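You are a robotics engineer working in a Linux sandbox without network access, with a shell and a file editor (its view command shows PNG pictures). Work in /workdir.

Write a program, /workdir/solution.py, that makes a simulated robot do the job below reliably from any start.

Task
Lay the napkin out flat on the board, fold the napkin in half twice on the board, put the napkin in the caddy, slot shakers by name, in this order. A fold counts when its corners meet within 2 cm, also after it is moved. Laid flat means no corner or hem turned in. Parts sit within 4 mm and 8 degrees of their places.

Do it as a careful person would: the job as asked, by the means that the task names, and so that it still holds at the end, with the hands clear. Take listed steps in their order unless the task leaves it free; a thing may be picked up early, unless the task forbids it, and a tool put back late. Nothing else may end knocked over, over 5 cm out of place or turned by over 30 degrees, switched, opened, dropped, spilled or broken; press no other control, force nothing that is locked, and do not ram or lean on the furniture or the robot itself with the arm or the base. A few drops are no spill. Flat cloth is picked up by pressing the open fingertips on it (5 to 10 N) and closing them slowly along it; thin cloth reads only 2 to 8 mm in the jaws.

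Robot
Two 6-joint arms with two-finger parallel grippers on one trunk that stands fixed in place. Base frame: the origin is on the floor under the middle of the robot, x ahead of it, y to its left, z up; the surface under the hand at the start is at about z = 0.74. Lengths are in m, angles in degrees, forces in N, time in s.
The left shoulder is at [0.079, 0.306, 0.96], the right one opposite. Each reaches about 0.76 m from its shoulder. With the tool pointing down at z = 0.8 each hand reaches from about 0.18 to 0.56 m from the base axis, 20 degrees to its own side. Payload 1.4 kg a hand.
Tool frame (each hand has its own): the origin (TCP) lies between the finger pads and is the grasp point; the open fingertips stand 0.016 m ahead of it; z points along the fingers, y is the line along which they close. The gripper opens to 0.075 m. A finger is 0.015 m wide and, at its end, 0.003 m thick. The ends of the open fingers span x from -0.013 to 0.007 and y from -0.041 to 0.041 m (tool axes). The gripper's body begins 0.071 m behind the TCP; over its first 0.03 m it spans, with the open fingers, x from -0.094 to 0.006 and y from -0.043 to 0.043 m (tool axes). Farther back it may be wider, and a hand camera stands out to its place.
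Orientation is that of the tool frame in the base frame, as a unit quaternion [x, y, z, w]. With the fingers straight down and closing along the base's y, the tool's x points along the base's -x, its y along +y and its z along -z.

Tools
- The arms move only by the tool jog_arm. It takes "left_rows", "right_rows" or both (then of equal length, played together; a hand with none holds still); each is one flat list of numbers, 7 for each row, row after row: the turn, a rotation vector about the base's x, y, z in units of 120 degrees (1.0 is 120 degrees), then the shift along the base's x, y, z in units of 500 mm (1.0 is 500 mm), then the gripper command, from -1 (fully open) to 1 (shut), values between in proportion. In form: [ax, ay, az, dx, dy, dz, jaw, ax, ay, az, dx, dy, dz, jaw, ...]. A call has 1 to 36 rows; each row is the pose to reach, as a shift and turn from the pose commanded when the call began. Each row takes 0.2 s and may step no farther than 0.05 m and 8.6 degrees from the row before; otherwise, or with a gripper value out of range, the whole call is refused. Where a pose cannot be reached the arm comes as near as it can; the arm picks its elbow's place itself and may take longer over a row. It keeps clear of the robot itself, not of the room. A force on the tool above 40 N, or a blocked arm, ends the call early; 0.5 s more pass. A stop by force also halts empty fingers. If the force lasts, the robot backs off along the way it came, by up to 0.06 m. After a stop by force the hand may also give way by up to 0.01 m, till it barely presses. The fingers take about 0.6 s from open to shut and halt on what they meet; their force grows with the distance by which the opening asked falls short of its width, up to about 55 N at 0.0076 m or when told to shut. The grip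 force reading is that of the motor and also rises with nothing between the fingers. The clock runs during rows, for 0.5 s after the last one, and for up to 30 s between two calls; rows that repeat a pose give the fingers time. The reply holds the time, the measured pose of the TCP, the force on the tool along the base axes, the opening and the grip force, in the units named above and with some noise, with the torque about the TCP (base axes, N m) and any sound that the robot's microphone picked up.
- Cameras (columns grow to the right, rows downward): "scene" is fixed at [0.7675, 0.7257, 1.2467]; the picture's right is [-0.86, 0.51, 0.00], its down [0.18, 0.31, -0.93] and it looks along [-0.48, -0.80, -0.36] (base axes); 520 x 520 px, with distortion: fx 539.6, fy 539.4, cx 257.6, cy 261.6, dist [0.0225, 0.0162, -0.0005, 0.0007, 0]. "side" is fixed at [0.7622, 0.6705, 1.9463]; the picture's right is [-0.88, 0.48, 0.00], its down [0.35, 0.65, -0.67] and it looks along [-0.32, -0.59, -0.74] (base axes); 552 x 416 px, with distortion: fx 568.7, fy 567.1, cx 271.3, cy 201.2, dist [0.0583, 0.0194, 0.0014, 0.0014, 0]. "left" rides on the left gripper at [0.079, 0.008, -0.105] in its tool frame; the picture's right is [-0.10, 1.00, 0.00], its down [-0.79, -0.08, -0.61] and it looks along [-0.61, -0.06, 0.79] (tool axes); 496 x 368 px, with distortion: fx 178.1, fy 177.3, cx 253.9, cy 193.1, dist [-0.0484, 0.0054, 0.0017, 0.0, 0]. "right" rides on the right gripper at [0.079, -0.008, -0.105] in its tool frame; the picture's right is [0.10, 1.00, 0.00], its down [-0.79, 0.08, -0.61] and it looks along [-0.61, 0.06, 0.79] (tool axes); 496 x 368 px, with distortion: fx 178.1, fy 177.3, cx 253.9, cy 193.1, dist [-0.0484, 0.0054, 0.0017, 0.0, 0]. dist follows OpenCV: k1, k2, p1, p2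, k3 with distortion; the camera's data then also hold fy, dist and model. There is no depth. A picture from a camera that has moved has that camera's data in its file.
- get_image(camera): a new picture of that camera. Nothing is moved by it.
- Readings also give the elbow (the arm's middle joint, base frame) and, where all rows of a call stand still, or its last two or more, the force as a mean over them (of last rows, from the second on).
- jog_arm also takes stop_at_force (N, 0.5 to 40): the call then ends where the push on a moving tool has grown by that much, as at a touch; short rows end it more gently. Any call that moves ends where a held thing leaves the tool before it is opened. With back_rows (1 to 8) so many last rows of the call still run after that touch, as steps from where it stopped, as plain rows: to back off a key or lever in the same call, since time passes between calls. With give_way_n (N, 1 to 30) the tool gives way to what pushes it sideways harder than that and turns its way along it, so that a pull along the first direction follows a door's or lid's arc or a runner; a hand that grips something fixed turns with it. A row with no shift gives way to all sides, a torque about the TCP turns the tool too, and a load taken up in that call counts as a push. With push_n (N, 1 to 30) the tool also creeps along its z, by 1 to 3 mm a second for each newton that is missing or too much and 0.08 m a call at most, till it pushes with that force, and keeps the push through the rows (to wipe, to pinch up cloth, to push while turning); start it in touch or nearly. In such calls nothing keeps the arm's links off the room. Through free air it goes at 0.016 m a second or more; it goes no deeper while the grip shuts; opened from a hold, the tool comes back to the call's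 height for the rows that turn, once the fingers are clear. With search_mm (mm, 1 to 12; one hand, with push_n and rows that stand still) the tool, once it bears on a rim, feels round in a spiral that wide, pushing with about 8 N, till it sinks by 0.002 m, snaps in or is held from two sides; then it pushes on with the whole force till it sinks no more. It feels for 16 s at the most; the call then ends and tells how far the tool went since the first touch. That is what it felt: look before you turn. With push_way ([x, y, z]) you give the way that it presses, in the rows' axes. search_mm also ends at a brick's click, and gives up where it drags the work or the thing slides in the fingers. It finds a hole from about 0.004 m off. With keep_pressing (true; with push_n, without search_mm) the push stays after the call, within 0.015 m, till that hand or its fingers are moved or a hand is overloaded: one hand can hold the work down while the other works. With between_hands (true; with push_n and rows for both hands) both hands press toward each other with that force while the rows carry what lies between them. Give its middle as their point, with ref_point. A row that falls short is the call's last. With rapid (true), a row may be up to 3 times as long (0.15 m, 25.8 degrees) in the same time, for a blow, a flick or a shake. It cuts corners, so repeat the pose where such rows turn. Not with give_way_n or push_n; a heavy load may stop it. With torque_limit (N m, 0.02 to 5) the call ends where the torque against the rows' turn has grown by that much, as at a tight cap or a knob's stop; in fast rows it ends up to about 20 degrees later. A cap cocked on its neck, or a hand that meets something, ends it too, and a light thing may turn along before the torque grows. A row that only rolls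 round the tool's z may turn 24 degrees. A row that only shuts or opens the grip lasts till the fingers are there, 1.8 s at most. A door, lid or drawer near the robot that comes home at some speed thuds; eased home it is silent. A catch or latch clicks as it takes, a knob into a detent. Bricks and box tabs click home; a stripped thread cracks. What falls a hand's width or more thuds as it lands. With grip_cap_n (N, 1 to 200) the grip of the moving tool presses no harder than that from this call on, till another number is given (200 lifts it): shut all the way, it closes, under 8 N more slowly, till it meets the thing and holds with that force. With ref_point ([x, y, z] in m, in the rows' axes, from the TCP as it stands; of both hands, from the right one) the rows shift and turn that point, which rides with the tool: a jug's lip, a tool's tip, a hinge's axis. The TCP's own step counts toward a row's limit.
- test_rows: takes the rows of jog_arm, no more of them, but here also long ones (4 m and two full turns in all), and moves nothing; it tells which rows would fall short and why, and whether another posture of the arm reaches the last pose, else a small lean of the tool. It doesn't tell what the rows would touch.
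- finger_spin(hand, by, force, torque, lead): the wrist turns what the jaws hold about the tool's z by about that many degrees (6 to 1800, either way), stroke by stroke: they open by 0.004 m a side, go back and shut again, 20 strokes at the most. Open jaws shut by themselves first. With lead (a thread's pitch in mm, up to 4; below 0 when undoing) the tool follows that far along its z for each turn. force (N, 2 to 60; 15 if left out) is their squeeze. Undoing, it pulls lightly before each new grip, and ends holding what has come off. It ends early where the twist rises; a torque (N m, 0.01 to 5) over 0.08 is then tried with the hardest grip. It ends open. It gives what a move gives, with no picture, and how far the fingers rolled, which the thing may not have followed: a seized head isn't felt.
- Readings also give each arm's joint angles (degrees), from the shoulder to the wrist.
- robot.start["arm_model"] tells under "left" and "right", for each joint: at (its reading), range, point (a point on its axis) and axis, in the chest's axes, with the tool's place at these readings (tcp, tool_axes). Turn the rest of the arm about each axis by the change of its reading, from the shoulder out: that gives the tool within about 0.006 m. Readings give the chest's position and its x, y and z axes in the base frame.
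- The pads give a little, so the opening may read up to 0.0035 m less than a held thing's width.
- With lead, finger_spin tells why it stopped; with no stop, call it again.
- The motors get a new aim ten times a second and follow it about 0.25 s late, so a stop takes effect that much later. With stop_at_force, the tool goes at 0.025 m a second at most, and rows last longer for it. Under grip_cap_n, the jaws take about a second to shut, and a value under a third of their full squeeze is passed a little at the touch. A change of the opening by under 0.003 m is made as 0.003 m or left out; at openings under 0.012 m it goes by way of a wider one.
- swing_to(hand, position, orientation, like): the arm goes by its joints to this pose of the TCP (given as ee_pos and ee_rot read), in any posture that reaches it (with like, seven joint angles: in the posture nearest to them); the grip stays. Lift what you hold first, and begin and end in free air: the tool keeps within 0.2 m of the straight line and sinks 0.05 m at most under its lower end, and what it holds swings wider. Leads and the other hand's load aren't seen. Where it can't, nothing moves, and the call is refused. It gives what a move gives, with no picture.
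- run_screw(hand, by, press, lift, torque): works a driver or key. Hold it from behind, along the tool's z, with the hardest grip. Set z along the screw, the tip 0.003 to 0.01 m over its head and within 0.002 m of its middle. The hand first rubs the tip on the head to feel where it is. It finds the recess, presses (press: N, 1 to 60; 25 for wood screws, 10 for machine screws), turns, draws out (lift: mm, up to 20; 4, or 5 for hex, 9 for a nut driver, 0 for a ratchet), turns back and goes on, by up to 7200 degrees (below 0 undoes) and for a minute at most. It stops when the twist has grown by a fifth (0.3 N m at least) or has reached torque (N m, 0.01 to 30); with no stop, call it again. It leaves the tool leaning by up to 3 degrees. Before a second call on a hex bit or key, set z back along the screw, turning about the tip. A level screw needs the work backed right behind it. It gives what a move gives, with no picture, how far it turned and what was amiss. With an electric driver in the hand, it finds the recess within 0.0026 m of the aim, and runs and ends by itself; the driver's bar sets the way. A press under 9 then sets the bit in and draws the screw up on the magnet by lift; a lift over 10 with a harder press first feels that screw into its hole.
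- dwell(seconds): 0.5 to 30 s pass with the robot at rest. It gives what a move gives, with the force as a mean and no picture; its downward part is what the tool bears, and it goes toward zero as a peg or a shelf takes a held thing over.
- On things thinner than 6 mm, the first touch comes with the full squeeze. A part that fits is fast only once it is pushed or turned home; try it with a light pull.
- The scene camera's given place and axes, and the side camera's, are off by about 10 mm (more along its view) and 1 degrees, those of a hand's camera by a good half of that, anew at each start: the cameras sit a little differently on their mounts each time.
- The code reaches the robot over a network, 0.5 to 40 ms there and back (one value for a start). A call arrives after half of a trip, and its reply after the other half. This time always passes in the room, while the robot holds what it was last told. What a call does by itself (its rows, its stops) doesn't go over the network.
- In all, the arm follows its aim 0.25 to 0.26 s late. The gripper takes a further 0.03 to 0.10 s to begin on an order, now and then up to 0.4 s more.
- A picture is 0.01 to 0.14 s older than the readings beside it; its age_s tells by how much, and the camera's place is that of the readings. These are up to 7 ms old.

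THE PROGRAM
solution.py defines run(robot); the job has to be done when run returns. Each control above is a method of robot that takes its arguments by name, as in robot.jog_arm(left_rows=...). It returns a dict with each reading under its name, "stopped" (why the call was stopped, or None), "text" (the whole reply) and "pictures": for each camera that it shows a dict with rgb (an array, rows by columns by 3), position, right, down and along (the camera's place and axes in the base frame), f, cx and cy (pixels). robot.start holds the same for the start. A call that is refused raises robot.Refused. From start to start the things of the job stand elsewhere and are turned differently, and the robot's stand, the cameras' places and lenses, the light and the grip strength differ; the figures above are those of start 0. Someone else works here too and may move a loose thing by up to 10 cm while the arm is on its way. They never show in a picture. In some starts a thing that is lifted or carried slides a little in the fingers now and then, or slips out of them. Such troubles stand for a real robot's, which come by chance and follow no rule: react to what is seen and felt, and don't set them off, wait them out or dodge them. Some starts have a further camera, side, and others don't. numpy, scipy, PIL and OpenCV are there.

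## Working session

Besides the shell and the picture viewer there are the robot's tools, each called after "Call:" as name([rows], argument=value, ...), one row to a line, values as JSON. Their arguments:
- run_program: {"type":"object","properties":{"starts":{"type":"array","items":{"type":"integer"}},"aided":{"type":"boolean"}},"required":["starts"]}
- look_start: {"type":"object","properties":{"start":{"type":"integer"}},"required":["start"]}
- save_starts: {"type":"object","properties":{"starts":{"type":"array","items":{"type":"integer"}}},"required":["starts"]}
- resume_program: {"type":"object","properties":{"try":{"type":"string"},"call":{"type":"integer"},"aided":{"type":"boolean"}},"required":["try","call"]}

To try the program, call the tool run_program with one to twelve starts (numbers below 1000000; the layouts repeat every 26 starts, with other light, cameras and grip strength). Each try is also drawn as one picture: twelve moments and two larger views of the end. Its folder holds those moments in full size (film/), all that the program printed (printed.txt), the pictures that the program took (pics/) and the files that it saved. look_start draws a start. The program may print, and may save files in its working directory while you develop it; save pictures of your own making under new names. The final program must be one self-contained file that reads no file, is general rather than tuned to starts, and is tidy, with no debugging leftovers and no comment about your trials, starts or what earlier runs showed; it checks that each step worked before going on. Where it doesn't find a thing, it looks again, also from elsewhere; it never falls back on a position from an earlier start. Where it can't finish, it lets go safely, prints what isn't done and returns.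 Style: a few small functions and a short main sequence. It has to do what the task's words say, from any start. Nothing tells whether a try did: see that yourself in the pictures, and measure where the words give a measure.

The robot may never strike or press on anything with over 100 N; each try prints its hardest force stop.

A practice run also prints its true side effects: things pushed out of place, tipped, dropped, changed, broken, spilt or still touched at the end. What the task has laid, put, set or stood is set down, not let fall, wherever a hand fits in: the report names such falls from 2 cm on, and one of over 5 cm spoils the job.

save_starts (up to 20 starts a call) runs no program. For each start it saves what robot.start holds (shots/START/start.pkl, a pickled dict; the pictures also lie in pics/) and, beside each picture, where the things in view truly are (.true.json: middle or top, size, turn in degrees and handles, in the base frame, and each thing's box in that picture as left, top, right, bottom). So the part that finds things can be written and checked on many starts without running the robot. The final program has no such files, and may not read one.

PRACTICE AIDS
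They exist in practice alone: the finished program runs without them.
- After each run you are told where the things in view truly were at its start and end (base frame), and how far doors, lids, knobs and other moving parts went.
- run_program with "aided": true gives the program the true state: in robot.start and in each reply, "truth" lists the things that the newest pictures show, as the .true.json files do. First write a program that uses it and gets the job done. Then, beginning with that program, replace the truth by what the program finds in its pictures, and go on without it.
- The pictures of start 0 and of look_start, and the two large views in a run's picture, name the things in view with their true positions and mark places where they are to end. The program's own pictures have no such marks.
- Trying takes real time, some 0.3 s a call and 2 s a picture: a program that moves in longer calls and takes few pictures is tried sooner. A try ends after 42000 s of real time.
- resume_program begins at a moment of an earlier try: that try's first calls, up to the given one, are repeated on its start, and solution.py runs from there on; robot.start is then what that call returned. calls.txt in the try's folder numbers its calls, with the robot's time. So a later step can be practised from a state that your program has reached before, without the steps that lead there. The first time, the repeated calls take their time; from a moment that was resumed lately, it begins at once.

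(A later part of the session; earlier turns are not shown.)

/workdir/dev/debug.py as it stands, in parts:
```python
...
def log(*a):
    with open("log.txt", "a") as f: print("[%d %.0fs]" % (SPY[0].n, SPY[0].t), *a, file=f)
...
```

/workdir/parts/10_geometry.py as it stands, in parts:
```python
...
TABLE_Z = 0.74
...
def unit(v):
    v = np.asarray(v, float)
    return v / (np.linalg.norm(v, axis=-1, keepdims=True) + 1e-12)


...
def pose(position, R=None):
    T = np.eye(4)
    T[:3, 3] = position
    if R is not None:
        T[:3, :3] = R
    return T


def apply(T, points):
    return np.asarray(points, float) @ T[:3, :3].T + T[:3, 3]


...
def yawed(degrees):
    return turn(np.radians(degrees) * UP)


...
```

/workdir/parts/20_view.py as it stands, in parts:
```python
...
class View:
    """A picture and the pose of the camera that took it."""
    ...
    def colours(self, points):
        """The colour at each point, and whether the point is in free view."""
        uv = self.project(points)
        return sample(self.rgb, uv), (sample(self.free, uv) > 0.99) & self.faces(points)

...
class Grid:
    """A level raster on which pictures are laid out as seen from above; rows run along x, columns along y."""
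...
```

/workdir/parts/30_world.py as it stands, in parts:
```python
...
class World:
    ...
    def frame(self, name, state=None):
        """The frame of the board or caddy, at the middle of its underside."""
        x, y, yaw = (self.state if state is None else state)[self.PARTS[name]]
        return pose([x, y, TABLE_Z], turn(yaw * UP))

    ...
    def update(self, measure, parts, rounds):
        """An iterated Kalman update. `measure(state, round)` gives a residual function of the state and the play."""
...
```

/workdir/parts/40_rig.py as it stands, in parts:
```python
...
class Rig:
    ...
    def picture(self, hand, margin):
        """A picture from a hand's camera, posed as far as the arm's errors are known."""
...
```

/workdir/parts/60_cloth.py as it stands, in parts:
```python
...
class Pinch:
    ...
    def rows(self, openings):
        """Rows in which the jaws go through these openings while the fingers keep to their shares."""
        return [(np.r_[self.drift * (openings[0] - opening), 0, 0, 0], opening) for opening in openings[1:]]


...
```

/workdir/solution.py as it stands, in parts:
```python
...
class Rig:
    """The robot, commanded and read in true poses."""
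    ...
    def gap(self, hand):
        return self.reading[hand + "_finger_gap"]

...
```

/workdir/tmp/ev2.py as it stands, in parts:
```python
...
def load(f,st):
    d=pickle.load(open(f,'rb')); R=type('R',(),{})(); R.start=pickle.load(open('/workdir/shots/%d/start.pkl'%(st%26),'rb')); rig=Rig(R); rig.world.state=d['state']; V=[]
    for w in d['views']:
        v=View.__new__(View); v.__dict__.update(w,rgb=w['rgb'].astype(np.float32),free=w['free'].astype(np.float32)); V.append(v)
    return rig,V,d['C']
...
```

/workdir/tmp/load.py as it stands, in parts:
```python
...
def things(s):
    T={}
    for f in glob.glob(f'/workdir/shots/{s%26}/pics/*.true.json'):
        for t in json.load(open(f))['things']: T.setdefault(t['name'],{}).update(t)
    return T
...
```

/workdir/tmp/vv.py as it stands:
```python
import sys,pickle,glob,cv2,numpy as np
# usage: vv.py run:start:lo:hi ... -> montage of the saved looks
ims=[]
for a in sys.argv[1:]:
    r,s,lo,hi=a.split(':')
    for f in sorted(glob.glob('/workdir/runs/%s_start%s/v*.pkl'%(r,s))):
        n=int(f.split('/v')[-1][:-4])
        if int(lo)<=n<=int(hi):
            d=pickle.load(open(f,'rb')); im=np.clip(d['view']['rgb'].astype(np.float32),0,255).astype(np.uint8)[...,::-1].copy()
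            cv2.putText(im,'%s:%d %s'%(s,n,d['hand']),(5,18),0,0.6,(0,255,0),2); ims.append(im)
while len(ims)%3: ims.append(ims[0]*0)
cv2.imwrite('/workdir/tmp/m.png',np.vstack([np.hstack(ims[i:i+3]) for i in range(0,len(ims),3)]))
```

```bash
cd /workdir; for s in 2 5 7 9 10 12 13 14 21; do echo -n "$s: "; python3 - $s <<'E'
import glob,pickle,sys
out=[]
for f in sorted(glob.glob('runs/094_start%s/v*.pkl'%sys.argv[1])):
    d=pickle.load(open(f,'rb')); L=[t['name'][:3] for t in d['truth'] if 'shaker' in t['name'] and t.get('tilt',0)>60]
    out.append(f[-7:-4]+d['hand'][0]+('*' if d['load'] is not None else '')+''.join(':'+l for l in L))
print(len(out),' '.join(o for o in out if ':' in o)[:420])
E
done; python3 tmp/vv.py 094:12:300:335
```

```text
2: 55 285l:gar 287l:gar 289l:gar 291l:gar 305r:gar 307r:gar 318r*:gar 320r*:gar 328l:gar 330l:gar 332l:gar 334l:gar 350r:bas:gar 352r:bas:gar 355l:bas:gar 357l:bas:gar 359l:bas:gar 361l:bas:gar 378r:bas:gar 380r:bas:gar 388r*:bas:gar 390r*:bas:gar 392r*:bas:gar 394r*:bas:gar 405l:bas:gar 407l:bas:gar 409l:bas:gar 411l:bas:gar 413l:bas:gar 415l:bas:gar 417r:bas:gar 419r:bas:gar 421r:bas:gar 423r:bas:gar 425r:bas:gar 427r:ba
5: 44 
7: 206 000r:che:bas 011r*:che:bas 013r*:che:bas 015r*:che:bas 017r*:che:bas 026r*:che:bas 028r*:che:bas 030r*:che:bas 032r*:che:bas 041r*:che:bas 043r*:che:bas 045r*:che:bas 047r*:che:bas 062r:che:bas 064r:che:bas 074r*:che:bas 076r*:che:bas 078r*:che:bas 080r*:che:bas 089r*:che:bas 091r*:che:bas 093r*:che:bas 095r*:che:bas 104r*:che:bas 106r*:che:bas 108r*:che:bas 110r*:che:bas 125r:che:bas 127r:che:bas 442r:che 444r:che 4
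9: 104 475l:fen 477l:fen 479l:fen 481l:fen 498r:fen 500r:fen 515l:fen 517l:fen 519l:fen 521l:fen 523r:fen 525r:fen 536r*:fen 538r*:fen 540r*:fen 548l:fen 550l:fen 552l:fen 554l:fen 556l:fen 558l:fen 560r:fen 562r:fen 564r:fen 566r:fen 577r*:fen 586l:fen 588l:fen 590l:fen 592l:fen 594l:fen 596l:fen 598r:fen 600r:fen 602r:fen 604r:fen 614r*:fen 616r*:fen 618r*:fen 620r*:fen 629l:fen 631l:fen 633l:fen 635l:fen 637l:fen 639l:fe
10: 66 411r:fen 413r:fen 424r*:fen 426r*:fen 428r*:fen 430r*:fen 439l:fen 441l:fen 443l:fen 445l:fen 461r:fen 463r:fen 474r*:fen 476r*:fen 478r*:fen 486l:fen 488l:fen 490l:fen 492l:fen 506r:bas:fen 508r:bas:fen 511l:bas:fen 513l:bas:fen 515r:bas:fen 517r:bas:fen 519l:bas:fen 521l:bas:fen 523r:bas:fen 525r:bas:fen 527r:bas:fen 529r:bas:fen 531r:bas:fen 533r:bas:fen
12: 87 419l:gar 421l:gar 423l:gar 425l:gar 442r:gar 444r:gar 455r*:gar 457r*:gar 459r*:gar 461r*:gar 469r*:gar 471r*:gar 473r*:gar 475r*:gar 486l:bas:gar 488l:bas:gar 490l:bas:gar 492l:bas:gar 509r:bas:gar 511r:bas:gar 522r*:bas:gar 524r*:bas:gar 526r*:bas:gar 528r*:bas:gar 536l:bas:gar 538l:bas:gar 540r:bas:gar 542r:bas:gar 544r:bas:gar 546r:bas:gar 549l:bas:gar 551l:bas:gar 553r:bas:gar 555r:bas:gar 557r:bas:gar 559r:bas:
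13: 99 426r:bas:gar 428r:bas:gar 431l:bas:gar 433l:bas:gar 435r:bas:gar 437r:bas:gar 447r*:bas:gar 449r*:bas:gar 451r*:bas:gar 453r*:bas:gar 462l:bas:gar 464l:bas:gar 466r:bas:gar 468r:bas:gar 470l:bas:gar 472l:bas:gar 474r:bas:gar 476r:bas:gar 478r:bas:gar 480r:bas:gar 491r*:bas:gar 493r*:bas:gar 495r*:bas:gar 497r*:bas:gar 506l:bas:gar 508l:bas:gar 510r:bas:gar 512r:bas:gar 514l:bas:gar 516l:bas:gar 518r:bas:gar 520r:bas:
14: 53 410r:chi:gar 412r:chi:gar 415l:chi:gar 417l:chi:gar 419l:chi:gar 421l:chi:gar 438r:che:chi:gar 440r:che:chi:gar 443l:che:chi:gar 445l:che:chi:gar 447l:che:chi:gar 449l:che:chi:gar 466r:che:chi:gar:fen 468r:che:chi:gar:fen 471l:che:chi:gar:fen 473l:che:chi:gar:fen 475l:che:chi:gar:fen 477l:che:chi:gar:fen 485l*:che:chi:gar:fen 487l*:che:chi:gar:fen 489l*:che:chi:gar:fen 491l*:che:chi:gar:fen 500l*:che:chi:gar:fen 502l
21: 47 
```

View /workdir/tmp/m.png

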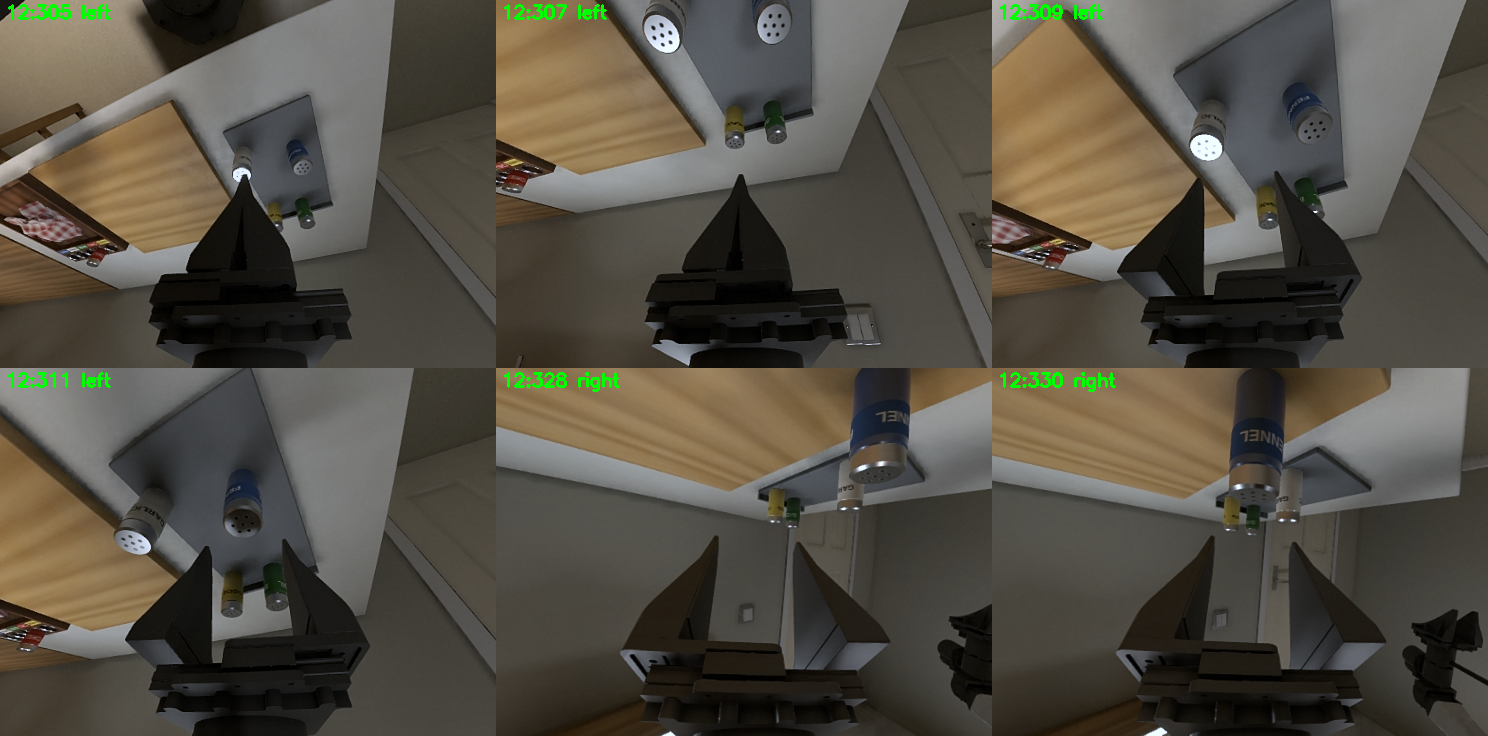

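```bash
cd /workdir; python3 - <<'E'
import re
for s in (2,5,9,10,13,14,21):
    L=[l.rstrip() for l in open('runs/094_start%d/log.txt'%s)]; out=[]; last=None
    for l in L:
        t=re.match(r'\[(\d+) (\d+)s\] +(.*)',l)
        if not t: continue
        b=re.sub(r' +',' ',t.group(3))
        if b.startswith('miss'): last=b
        elif b.startswith('pressed'):
            if last: out.append(re.sub(r" gap.*|true|[',()]",'',last)); last=None
            out.append('P'+b.split()[1])
        elif b.startswith('taken'): out.append('\n   %s/%ss '%(t.group(1),t.group(2))+b[6:])
        elif b.startswith('cap'): out.append(b)
        elif b.startswith(('STOPPED','UNFIN')): out.append(b[:70])
    print('==',s,' '.join(out)[:1500])
E
```

```text
== 2 cap [ 1. -1.2 -10. ] 0.816 
   203/316s left 0 chili 0.035 [ -1.9 -0. -12.6] cap [2.5 3.5 0. ] 0.838 
   222/340s right 27 chili 0.0348 [ -7.6 -0. -12.2] miss [4.2 1.4 8.7]  chi [131 46 68] 1 P-0.5 cap [ 0. -1.5 0. ] 0.826 
   254/374s left 0 garlic 0.035 [ 2.1 -0. -11.5] cap [-0.5 5. 0. ] 0.838 
   273/398s right 24 garlic 0.0348 [ -5.2 -0. -11.7] STOPPED stopped in row 3 (right hand): the held thing left the tool; t cap [-2.5 0.5 0. ] 0.826 
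   296/428s left 0 fennel 0.035 [ -0.5 -0. -13.4] cap [2.5 4. 0. ] 0.838 
   314/452s right 27 garlic 0.0348 [ -6.4 -0. -11.6] miss [-0.5 -0. -0.6]  gar [-87 332 40] 90 P10.2 cap [-1. 1.5 0. ] 0.826 
   341/482s left 21 basil 0.035 [ -4.7 -0. -10.8] STOPPED stopped in row 4 (left hand): the held thing left the tool; th cap None None 
   352/499s right 24 None 0.0576 False cap [-1. -0.5 0. ] 0.826 
   368/516s left 24 cheese 0.0348 [-3.7 -0. -8.7] cap [0. 4.5 0. ] 0.838 
   384/538s right 27 cheese 0.035 [ -7.1 -0. -12.3] miss [1.4 0.9 1.1]  che [132 98 76] 2 P19.6 STOPPED stopped in row 15 (right hand): it sank and bears again, or is P1.0 UNFINISHED shakers not in their slots: basil, garlic, fennel
== 5 cap [0.5 0. 0. ] 0.826 
   258/339s left 24 garlic 0.035 [ -6.6 -0. -12.3] miss [-0.1 0.6 0.7]  gar [137 -50 74] 1 P2.9 cap [ 1.5 -1.5 0. ] 0.826 
   289/375s left 9 chili 0.035 [ -1.7 -0. -14.6] miss [-0.3 2. -0. ]  chi [138 49 75] 0 P1.8 cap [ 1. -2. 0.] 0.826 
   321/413s left 6 fennel 0.035 [ 0.3 -0. -7.9] cap [-4.5 5. 0. ] 0.838 
   340/439s right 30 fennel 0.0346 [-6.6 -0. -9.6] miss [0.6 1.9 1.5]  fen [131 -103 79] 1 P19.6 STOPPED stopped in row 15 (right hand): it sank and bears again, or is P8.1 cap [ 0.5 -0.5 0. ] 0.826 
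   374/476s left 9 cheese 0.035 [-0.3 -0. -9.3] miss [-0.6 0.2 0.9]  che [138 98 75] 1 P1.7 cap [ 0. -1. 0.] 0.826 
   403/510s left 24 basil 0.035 [ -6.6 -0. -13.5] miss [0.8 0.1 1.7]  bas [135 0 74] 0 P1.7
== 9 cap [ 0.5 -1. 0. ] 0.826 
   286/382s left 0 garlic 0.0351 [ -1.3 -0. -13.8] cap [3.5 2.5 0. ] 0.838 
   302/405s right 15 garlic 0.0351 [ -5.4 -0. -12.9] miss [ 0.3 1.4 -0.9]  gar [135 -53 77] 1 P0.5 cap [ 0. -1. 0.] 0.826 
   334/438s left 0 chili 0.0348 [ 2.1 -0. -11.3] cap [1. 0.5 0. ] 0.838 
   350/461s right 18 chili 0.0351 [ -5. -0. -13.3] miss [0.7 0.9 0.7]  chi [134 48 76] 1 P-0.1 cap [-1.5 -1. 0. ] 0.826 
   382/495s left 0 cheese 0.0351 [ -0.8 -0. -14. ] cap [4.5 1. 0. ] 0.838 
   399/518s right 21 cheese 0.0348 [ -5.5 -0. -12.9] miss [0.9 0.3 0.1]  che [132 97 77] 1 P-0.1 cap [-0.5 0.5 0. ] 0.826 
   430/550s left 0 fennel 0.0351 [ 1.3 -0. -12.4] cap [1.5 3.5 0. ] 0.838 
   446/573s right 15 garlic 0.0351 [ -2.5 -0. -12.2] miss [-11.9 8.8 17.8]  gar [128 -59 46] 7 P13.5 P14.2 miss [-0.2 0.1 0.1]  gar [122 -84 44] 0 P-11.5 cap [-1. 0.5 0. ] 0.826 
   488/635s left 9 basil 0.0351 [ -2.7 -0. -14.8] cap [2. 3.5 0. ] 0.838 
   505/659s right 15 cheese 0.0351 [ -4.2 -0. -13.6] cap [-7.5 9.8 12. ] 0.838 
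   532/693s right 21 cheese 0.0351 [ -2.4 -0. -11.4] miss [0.4 0.4 1.5]  che [153 61 44] 0 P-3.3 cap [-0.5 -1. 0. ] 0.826 
   573/740s right 15 garlic 0.0351 [ -4.9 -0. -12.2] miss [-0.4 -0.2 -1.6]  gar [260 -66 75] 1 P33.3 STOPPED stopped in row 15 (right hand): it sank and bears again, or is P-1.9 cap [-0.5 -1.5 0. ] 0.826 
   610/796s right 18 chili 0.0348 [ -4.7 -0. -12.6] miss [-0.4 1.1 0.3]  chi [261 34 73] 0 P-2.7 cap [-1.5 0. 0. ] 0.826 
   651/842s right 21 chee
== 10 cap [1.5 1. 0. ] 0.826 
   282/366s left 0 chili 0.0347 [ 0.5 -0. -11.5] cap [1. 1. 0.] 0.838 
   301/390s right 3 chili 0.0347 [ -1. -0. -13.5] miss [-4.9 2. -6.9]  chi [141 48 83] 1 P23.4 P21.9 miss [-4.1 0.4 -6.3]  chi [139 50 82] 1 P23.4 P21.6 miss [-6.2 1.6 -8.7]  chi [141 49 85] 1 P23.1 P22.2 cap [-1. -2. 0.] 0.826 
   369/506s right 21 garlic 0.0347 [-5.7 -0. -9.8] miss [ 0.8 0.7 -0.6]  gar [134 -49 75] 1 P2.3 cap [0. 0.5 0. ] 0.826 
   401/539s left 0 fennel 0.0347 [ 1. -0. -10.8] cap [ 0.5 -2.5 0. ] 0.838 
   420/563s right 15 chili 0.0347 [ -6.1 -0. -13.1] miss [ 0.7 -0.8 2. ]  chi [134 51 74] 1 P-0.3 cap [ 0. -1. 0.] 0.826 
   452/595s left 0 cheese 0.0347 [ -0.8 -0. -13.5] cap [ 2.5 -1. 0. ] 0.838 
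   470/617s right 0 cheese 0.0347 [ -0.5 -0. -14. ] miss [0.7 0.2 1.1]  che [135 97 74] 0 P9.6 cap [ 8.3 0.8 -10. ] 0.816 
   497/646s left 9 basil 0.0347 [ -1.2 -0. -10.9] STOPPED stopped in row 4 (left hand): the held thing left the tool; th cap None None 
   508/660s right 6 None 0.0577 False UNFINISHED shakers not in their slots: basil, fennel
== 13 cap [-2. 1.5 0. ] 0.826 
   241/309s left 21 chili 0.0346 [ -4.2 -0. -10.8] cap [ 5. -2.5 0. ] 0.838 
   257/331s right 27 chili 0.0349 [ -6.5 -0. -12. ] miss [1.4 1.6 1.2]  chi [132 50 75] 2 P1.1 cap [-1. 2. 0.] 0.826 
   288/363s left 21 fennel 0.0349 [ -5.2 -0. -12. ] cap [ 8. -1. 0.] 0.838 
   306/386s right 48 garlic 0.0346 [-9.7 -0. -7.5] miss [0.2 0.2 1.7]  gar [-43 636 48] 0 P0.7 cap [-2.5 1. 0. ] 0.826 
   333/417s left 21 garlic 0.0349 [ -3.2 -0. -11.5] cap [ 2.5 -1. 0. ] 0.838 
   351/440s right 39 garlic 0.0349 [ -9.5 -0. -10.8] STOPPED stopped in row 6 (right hand): the arm was blocked; the comman STOPPED stopped in row 7 (right hand): the arm was blocked; the comman miss [-27. 18.2 -55.1]  gar [138 -51 122] 7 P96.8 P68.4 miss [ 5.5 -1.5 4.9]  gar [162 -71 72] 7 P24.1 STOPPED stopped in row 15 (right hand): the arm was blocked; the comma P29.6 miss [-0.1 3.1 -1.5]  gar [163 -74 79] 17 P23.7 P21.0 cap [-0.5 1. 0. ] 0.826 
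   416/560s left 21 basil 0.0349 [ -4.9 -0. -12.4] cap None None 
   428/579s right 33 None 0.058 False cap [ 11.1 -3.1 -10. ] 0.816 
   443/598s right 39 cheese 0.0349 [-10.3 -0. -11.9] miss [0.4 3.2 0.3]  che [200 67 75] 0 P-4.9 cap [-1. 0.5 0. ] 0.826 
   487/648s right 27 chili 0.0349 [ -8. -0. -12.] miss [ 8.2 -2.9 12.5]  chi [194 21 60] 1 P-1.6 cap None None 
   524/689s right 48 None 0.058 False cap None None 
   545/715s right 48 None 0.058 False cap None None 
   566/740s right 48 None 0.0583 False UNFINISHED shakers not in their slots: 
== 14 cap [ 0.5 -1. 0. ] 0.826 
   375/496s left 0 chili 0.0347 [ -0.2 -0. -14. ] cap None None 
   387/513s right 6 None 0.0581 False cap [-2. -1. 0.] 0.826 
   400/529s left 0 garlic 0.0347 [ -1. -0. -13.6] cap None None 
   412/548s right 6 None 0.0581 False cap [0. 1. 0.] 0.826 
   428/566s left 0 cheese 0.035 [ 0.6 -0. -12.1] cap None None 
   440/583s right 12 None 0.0581 False cap [-0.5 0.5 0. ] 0.826 
   456/602s left 0 fennel 0.0343 [ -0.5 -0. -11.9] cap None None 
   468/619s right 3 None 0.0581 False cap [ 0.5 -0.5 0. ] 0.826 
   481/636s left 48 basil 0.0347 [-11. -0. -8.3] miss [ 0.6 -1. 1.7]  bas [133 0 67] 1 P30.1 STOPPED stopped in row 15 (left hand): it sank and bears again, or is  P15.3 miss [ 0.9 -1. -0.4]  bas [127 6 73] 24 P23.3 STOPPED stopped in row 15 (left hand): it sank and bears again, or is  P13.0 miss [-0.6 -0.4 1.9]  bas [127 7 72] 19 P24.5 STOPPED stopped in row 15 (left hand): it sank and bears again, or is  P11.9 UNFINISHED shakers not in their slots: cheese, chili, basil, garlic, f
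== 21 cap [ 4.4 -0.9 -10. ] 0.816 
   362/477s left -24 chili 0.0352 [ 4.6 -0. -8.4] cap [ 4. -0.5 0. ] 0.838 
   381/504s right 0 cheese 0.035 [ -1.4 -0. -14.5] miss [0.9 0.9 1.8]  che [73 627 48] 0 P0.1 cap [-1.5 -3. 0. ] 0.826 
   411/538s right 21 None 0.0436 False cap [-0.5 -3. 0. ] 0.826 
   424/556s right 21 None 0.0436 False cap [-0.5 -2.5 0. ] 0.826 
   437/576s right 21 None 0.0442 False cap [-0.5 -3.5 0. ] 0.826 
   450/595s right 21 None 0.0445 False cap [-0.5 -3. 0. ] 0.826 
   463/614s right 21 None 0.044 False cap [-2.5 -3.5 0. ] 0.826 
   476/633s right 21 None 0.0436 False cap [-1. -3.5 0. ] 0.826 
   489/652s right 21 None 0.0438 False cap [-1. -3.5 0. ] 0.826 
   502/671s right 21 None 0.0444 False UNFINISHED shakers not in their slots: cheese, chili, basil, garlic, f
```

```bash
cd /workdir; cat > tmp/sh.py <<'E'
import glob,pickle,sys,json
for f in sorted(glob.glob('/workdir/parts/*.py')): exec(open(f).read())
np.set_printoptions(suppress=True, linewidth=200, precision=3)
_R={}
def loadv(f):
    st=int(f.split('start')[-1].split('/')[0]); d=pickle.load(open(f,'rb'))
    if st%26 not in _R:
        R=type('R',(),{})(); R.start=pickle.load(open('/workdir/shots/%d/start.pkl'%(st%26),'rb')); rig=Rig(R); T={}
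        for g in glob.glob('/workdir/shots/%d/pics/*.true.json'%(st%26)):
            for t in json.load(open(g))['things']: T.setdefault(t['name'],t)
        rig.things=T; _R[st%26]=rig
    rig=_R[st%26]; rig.world.state=d['state']; w=d['view']
    v=View.__new__(View); v.__dict__.update(w,rgb=w['rgb'].astype(np.float32),free=w['free'].astype(np.float32))
    b=([t for t in d['truth'] if t['name']=='board' and 'top' in t]+[rig.things['board']])[0]
    M=rig.world.frame('board')@np.linalg.inv(pose([*b['top'][:2],TABLE_Z],yawed(b['yaw']+90)))
    S={t['name'].split()[0]:dict(t,c=apply(M,t['centre'])) for t in d['truth'] if t['name'].endswith(' shaker')}
    return rig,v,S,d
E
cat > tmp/v7.py <<'E'
exec(open('/workdir/tmp/sh.py').read())
ims=[]; seen_keys={}
for f in sorted(glob.glob('/workdir/runs/094_start*/v*.pkl')):
    rig,v,S,d=loadv(f)
    for n,t in S.items():
        if t.get('tilt',0)<80: continue
        c=t['c']; ray=v.place-c
        if not v.colours(c+np.array([[.04,0,0],[-.04,0,0],[0,.04,0],[0,-.04,0]]))[1].all() or unit(ray)[2]<0.72: continue
        key=(f.split('/')[3],n,tuple((c[:2]*30).round()))
        seen_keys[key]=seen_keys.get(key,0)+1
        if seen_keys[key]>2: continue
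        if len(ims)==0: print(t)
        g=Grid(c,(0.15,0.15),0.001); rgb,seen=g.picture(v,c[2]); im=np.clip(rgb*1.3,0,255).astype(np.uint8)[::-1,::-1,::-1].copy()
        cv2.putText(im,'%s:%s %s %d'%(key[0][9:],f[-7:-4],n[:3],c[2]*1000),(2,10),0,0.36,(0,255,0),1); ims.append(im)
print(len(ims))
while len(ims)%9: ims.append(ims[0]*0)
cv2.imwrite('/workdir/tmp/m.png',np.vstack([np.hstack(ims[i:i+9]) for i in range(0,len(ims),9)]))
E
python3 tmp/v7.py
```

```text
{'name': 'fennel shaker', 'centre': [0.394, 0.106, 0.773], 'size': [0.036, 0.036, 0.076], 'yaw': 41.0, 'tilt': 120, 'foot_top_z': [0.732, 0.814], 'c': array([0.386, 0.104, 0.773])}
45
```

View /workdir/tmp/m.png

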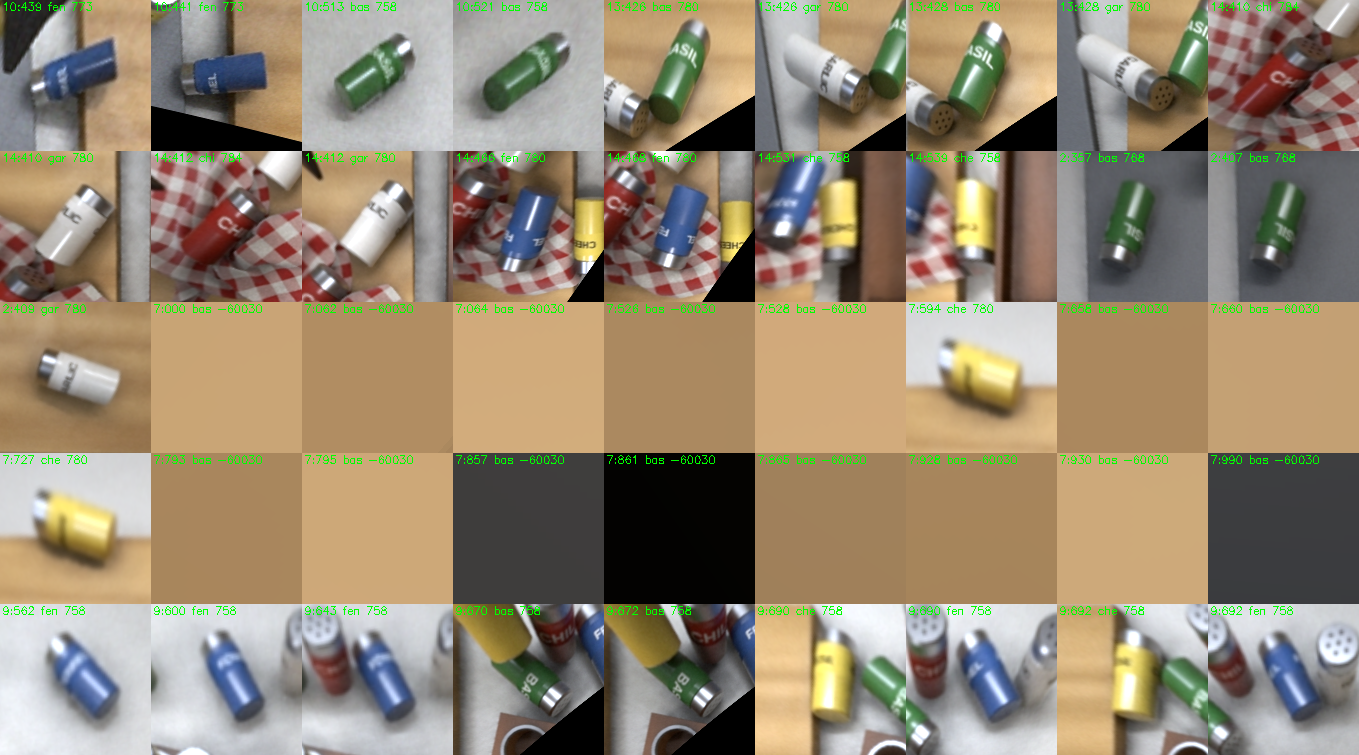

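```bash
cd /workdir; python3 - <<'E'
import pickle,re,numpy as np
np.set_printoptions(suppress=True,linewidth=200,precision=1)
for s,lo,hi in ((10,303,314),(12,288,298),(12,520,530),(9,352,362),(7,321,331)):
    C=pickle.load(open('runs/094_start%d/calls.pkl'%s,'rb')); prev=None; print('==',s)
    for i in range(lo,hi):
        n,kw,r=C[i]
        if 'right_ee_pos' not in r: print(i,n,list(r)[:6]); continue
        p=np.array(r['right_ee_pos'])*1000; rows=np.reshape(kw.get('right_rows',[]),(-1,7))
        print(i,n[:4],'t%.1f'%r['t'],len(rows),'cmd',rows[-1,3:6]*500 if len(rows) else '',rows[-1,:3]*120 if len(rows) else '','moved',p-prev if prev is not None else '','q',np.array(r['right_joint angles'])[[0,1,3,4]]); prev=p
E
```

```text
== 10
303 jog_ t395.9 2 cmd [ -0.5   1.1 -23.7] [ 0.1 -0.1 -0. ] moved  q [-18.5  56.5  52.3  65.8]
304 get_image ['stopped', 'text', 'taken', 'truth']
305 jog_ t396.7 1 cmd [2.8 1.7 2.2] [-0.2  0.1 -0. ] moved [4.9 0.3 6.9] q [-18.2  56.7  50.5  66.6]
306 get_image ['stopped', 'text', 'taken', 'truth']
307 jog_ t397.5 1 cmd [-3.2  3.  -5.1] [-0.2  0.1 -0. ] moved [ -4.8   2.6 -11. ] q [-18.   56.8  52.8  65.5]
308 get_image ['stopped', 'text', 'taken', 'truth']
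309 jog_ t398.3 1 cmd [4.1 0.3 6.5] [-0.2  0.1 -0. ] moved [ 7.2 -0.2 13.5] q [-17.7  56.9  49.6  67.2]
310 get_image ['stopped', 'text', 'taken', 'truth']
311 jog_ t399.1 1 cmd [-5.5  1.5 -7.5] [-0.2  0.1 -0. ] moved [ -8.3   2.5 -15.1] q [-17.6  56.7  53.3  65.4]
312 jog_ t402.6 15 cmd [0. 0. 0.] [0. 0. 0.] moved [-0.3  0.3 -1.4] q [-17.6  56.2  54.6  64.3]
313 get_image ['stopped', 'text', 'taken', 'truth']
== 12
288 jog_ t397.4 2 cmd [  0.9  -4.7 -22.5] [ 1.1  2.1 -0.3] moved  q [-19.5  65.4  39.4  41.7]
289 get_image ['stopped', 'text', 'taken', 'truth']
290 jog_ t398.2 1 cmd [-2.2  0.5 -3.5] [-0. -0. -0.] moved [-1.7  0.3 -7.4] q [-19.5  65.   41.7  39.9]
291 get_image ['stopped', 'text', 'taken', 'truth']
292 jog_ t399.0 1 cmd [-0.3  0.1  4.1] [-0. -0. -0.] moved [-0.9  0.4 -0.4] q [-19.5  65.1  41.5  40.3]
293 get_image ['stopped', 'text', 'taken', 'truth']
294 jog_ t399.9 1 cmd [ 0.6 -0.2  4.6] [-0. -0. -0.] moved [ 1.8 -1.   7.2] q [-19.5  65.3  39.5  41.7]
295 get_image ['stopped', 'text', 'taken', 'truth']
296 jog_ t400.7 1 cmd [-1.4  0.8 -2.6] [-0. -0. -0.] moved [-2.6  0.9 -3.8] q [-19.5  64.7  41.6  40.7]
297 jog_ t404.2 15 cmd [0. 0. 0.] [0. 0. 0.] moved [  2.8  -1.2 -32.7] q [-19.5  65.6  47.6  32.6]
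== 12
520 jog_ t720.7 2 cmd [  2.1  -6.  -22.7] [ 0.3 -0.  -0.2] moved  q [-15.5  64.   39.9  45.9]
521 get_image ['stopped', 'text', 'taken', 'truth']
522 jog_ t721.5 1 cmd [-1.6  3.1 -7.7] [-0. -0. -0.] moved [ -4.6   2.1 -15. ] q [-15.4  63.5  43.9  43.2]
523 get_image ['stopped', 'text', 'taken', 'truth']
524 jog_ t722.3 1 cmd [3.8 0.7 7.7] [-0. -0. -0.] moved [ 5.7  0.5 12.6] q [-15.2  64.6  39.3  46.2]
525 get_image ['stopped', 'text', 'taken', 'truth']
526 jog_ t723.1 1 cmd [-3.   0.7 -5.9] [-0. -0. -0.] moved [ -4.8   0.8 -13.3] q [-15.3  64.1  43.   43.8]
527 get_image ['stopped', 'text', 'taken', 'truth']
528 jog_ t724.0 1 cmd [ 3.  -1.2  8.5] [-0. -0. -0.] moved [ 5.6 -1.5 15.1] q [-15.3  64.8  38.5  46.7]
529 jog_ t727.5 15 cmd [0. 0. 0.] [0. 0. 0.] moved [  0.   -0.2 -43.1] q [-15.3  66.   46.   37.8]
== 9
352 jog_ t466.3 2 cmd [  1.5  -2.1 -26.7] [-1.1  3.2  0.2] moved  q [14.  62.3 40.8 61.6]
353 get_image ['stopped', 'text', 'taken', 'truth']
354 jog_ t467.1 1 cmd [-0.2 -1.  -2.9] [-0.   0.1  0. ] moved [ 1.  -0.3  0.1] q [13.9 62.2 40.9 61.3]
355 get_image ['stopped', 'text', 'taken', 'truth']
356 jog_ t468.0 1 cmd [-1.9 -0.8 -3.1] [-0.   0.1  0. ] moved [-2.5 -1.2 -6.1] q [13.9 62.2 42.3 60.6]
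357 get_image ['stopped', 'text', 'taken', 'truth']
358 jog_ t468.8 1 cmd [1.3 0.8 3.2] [-0.   0.1  0. ] moved [ 0.4 -0.2  2.4] q [13.9 62.2 41.6 61.2]
359 get_image ['stopped', 'text', 'taken', 'truth']
360 jog_ t469.6 1 cmd [0.7 0.9 0.5] [-0.   0.1  0. ] moved [1.  0.6 2.3] q [13.9 62.4 40.8 61.7]
361 jog_ t473.2 15 cmd [0. 0. 0.] [0. 0. 0.] moved [  1.5   0.6 -34.5] q [13.9 63.4 46.8 54.4]
== 7
321 jog_ t443.9 2 cmd [ -0.4  -2.2 -28.7] [ 0.8  0.5 -0.3] moved  q [-16.8  57.4  49.7  69. ]
322 get_image ['stopped', 'text', 'taken', 'truth']
323 jog_ t444.7 1 cmd [ 0.2  2.6 -5.1] [ 0.  0. -0.] moved [ 1.2  0.1 -3.8] q [-16.8  57.4  50.6  67.8]
324 get_image ['stopped', 'text', 'taken', 'truth']
325 jog_ t445.6 1 cmd [-0.3  1.9 -0.4] [ 0.  0. -0.] moved [-1.3  2.3 -2.7] q [-16.6  57.4  51.2  67.6]
326 get_image ['stopped', 'text', 'taken', 'truth']
327 jog_ t446.4 1 cmd [1.6 0.2 1.7] [ 0.  0. -0.] moved [1.1 0.4 1.4] q [-16.5  57.6  50.4  68.1]
328 get_image ['stopped', 'text', 'taken', 'truth']
329 jog_ t447.2 1 cmd [ 1.1 -0.2  0.6] [ 0.  0. -0.] moved [ 1.7 -0.8  0.8] q [-16.5  58.1  49.4  68.5]
330 jog_ t450.7 15 cmd [0. 0. 0.] [0. 0. 0.] moved [  0.9   0.2 -31.6] q [-16.5  59.4  54.1  62.3]
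```

```bash
cd /workdir; ls; wc -l parts/*.py exp/base.py exp/wrap.py dev/debug.py; cat build.sh
```

```text
__pycache__
build.sh
dev
exp
last.sh
parts
parts_old111
parts_old115
pics
runs
shots
show.py
solution.py
start0
tmp
  144 parts/10_geometry.py
  213 parts/20_view.py
   96 parts/30_world.py
  247 parts/40_rig.py
  130 parts/50_napkin_sight.py
  165 parts/60_cloth.py
  291 parts/62_folds.py
  123 parts/70_shaker_sight.py
  176 parts/80_shakers.py
   26 exp/base.py
   90 exp/wrap.py
   59 dev/debug.py
 1760 total
#!/bin/bash
# usage: build.sh [experiment file]; without one, builds the plain program
cd /workdir
if [ -n "$1" ]; then cat parts/*.py dev/debug.py "$@" > solution.py; else cat parts/*.py > solution.py; fi
python3 -m py_compile solution.py && wc -l solution.py
```

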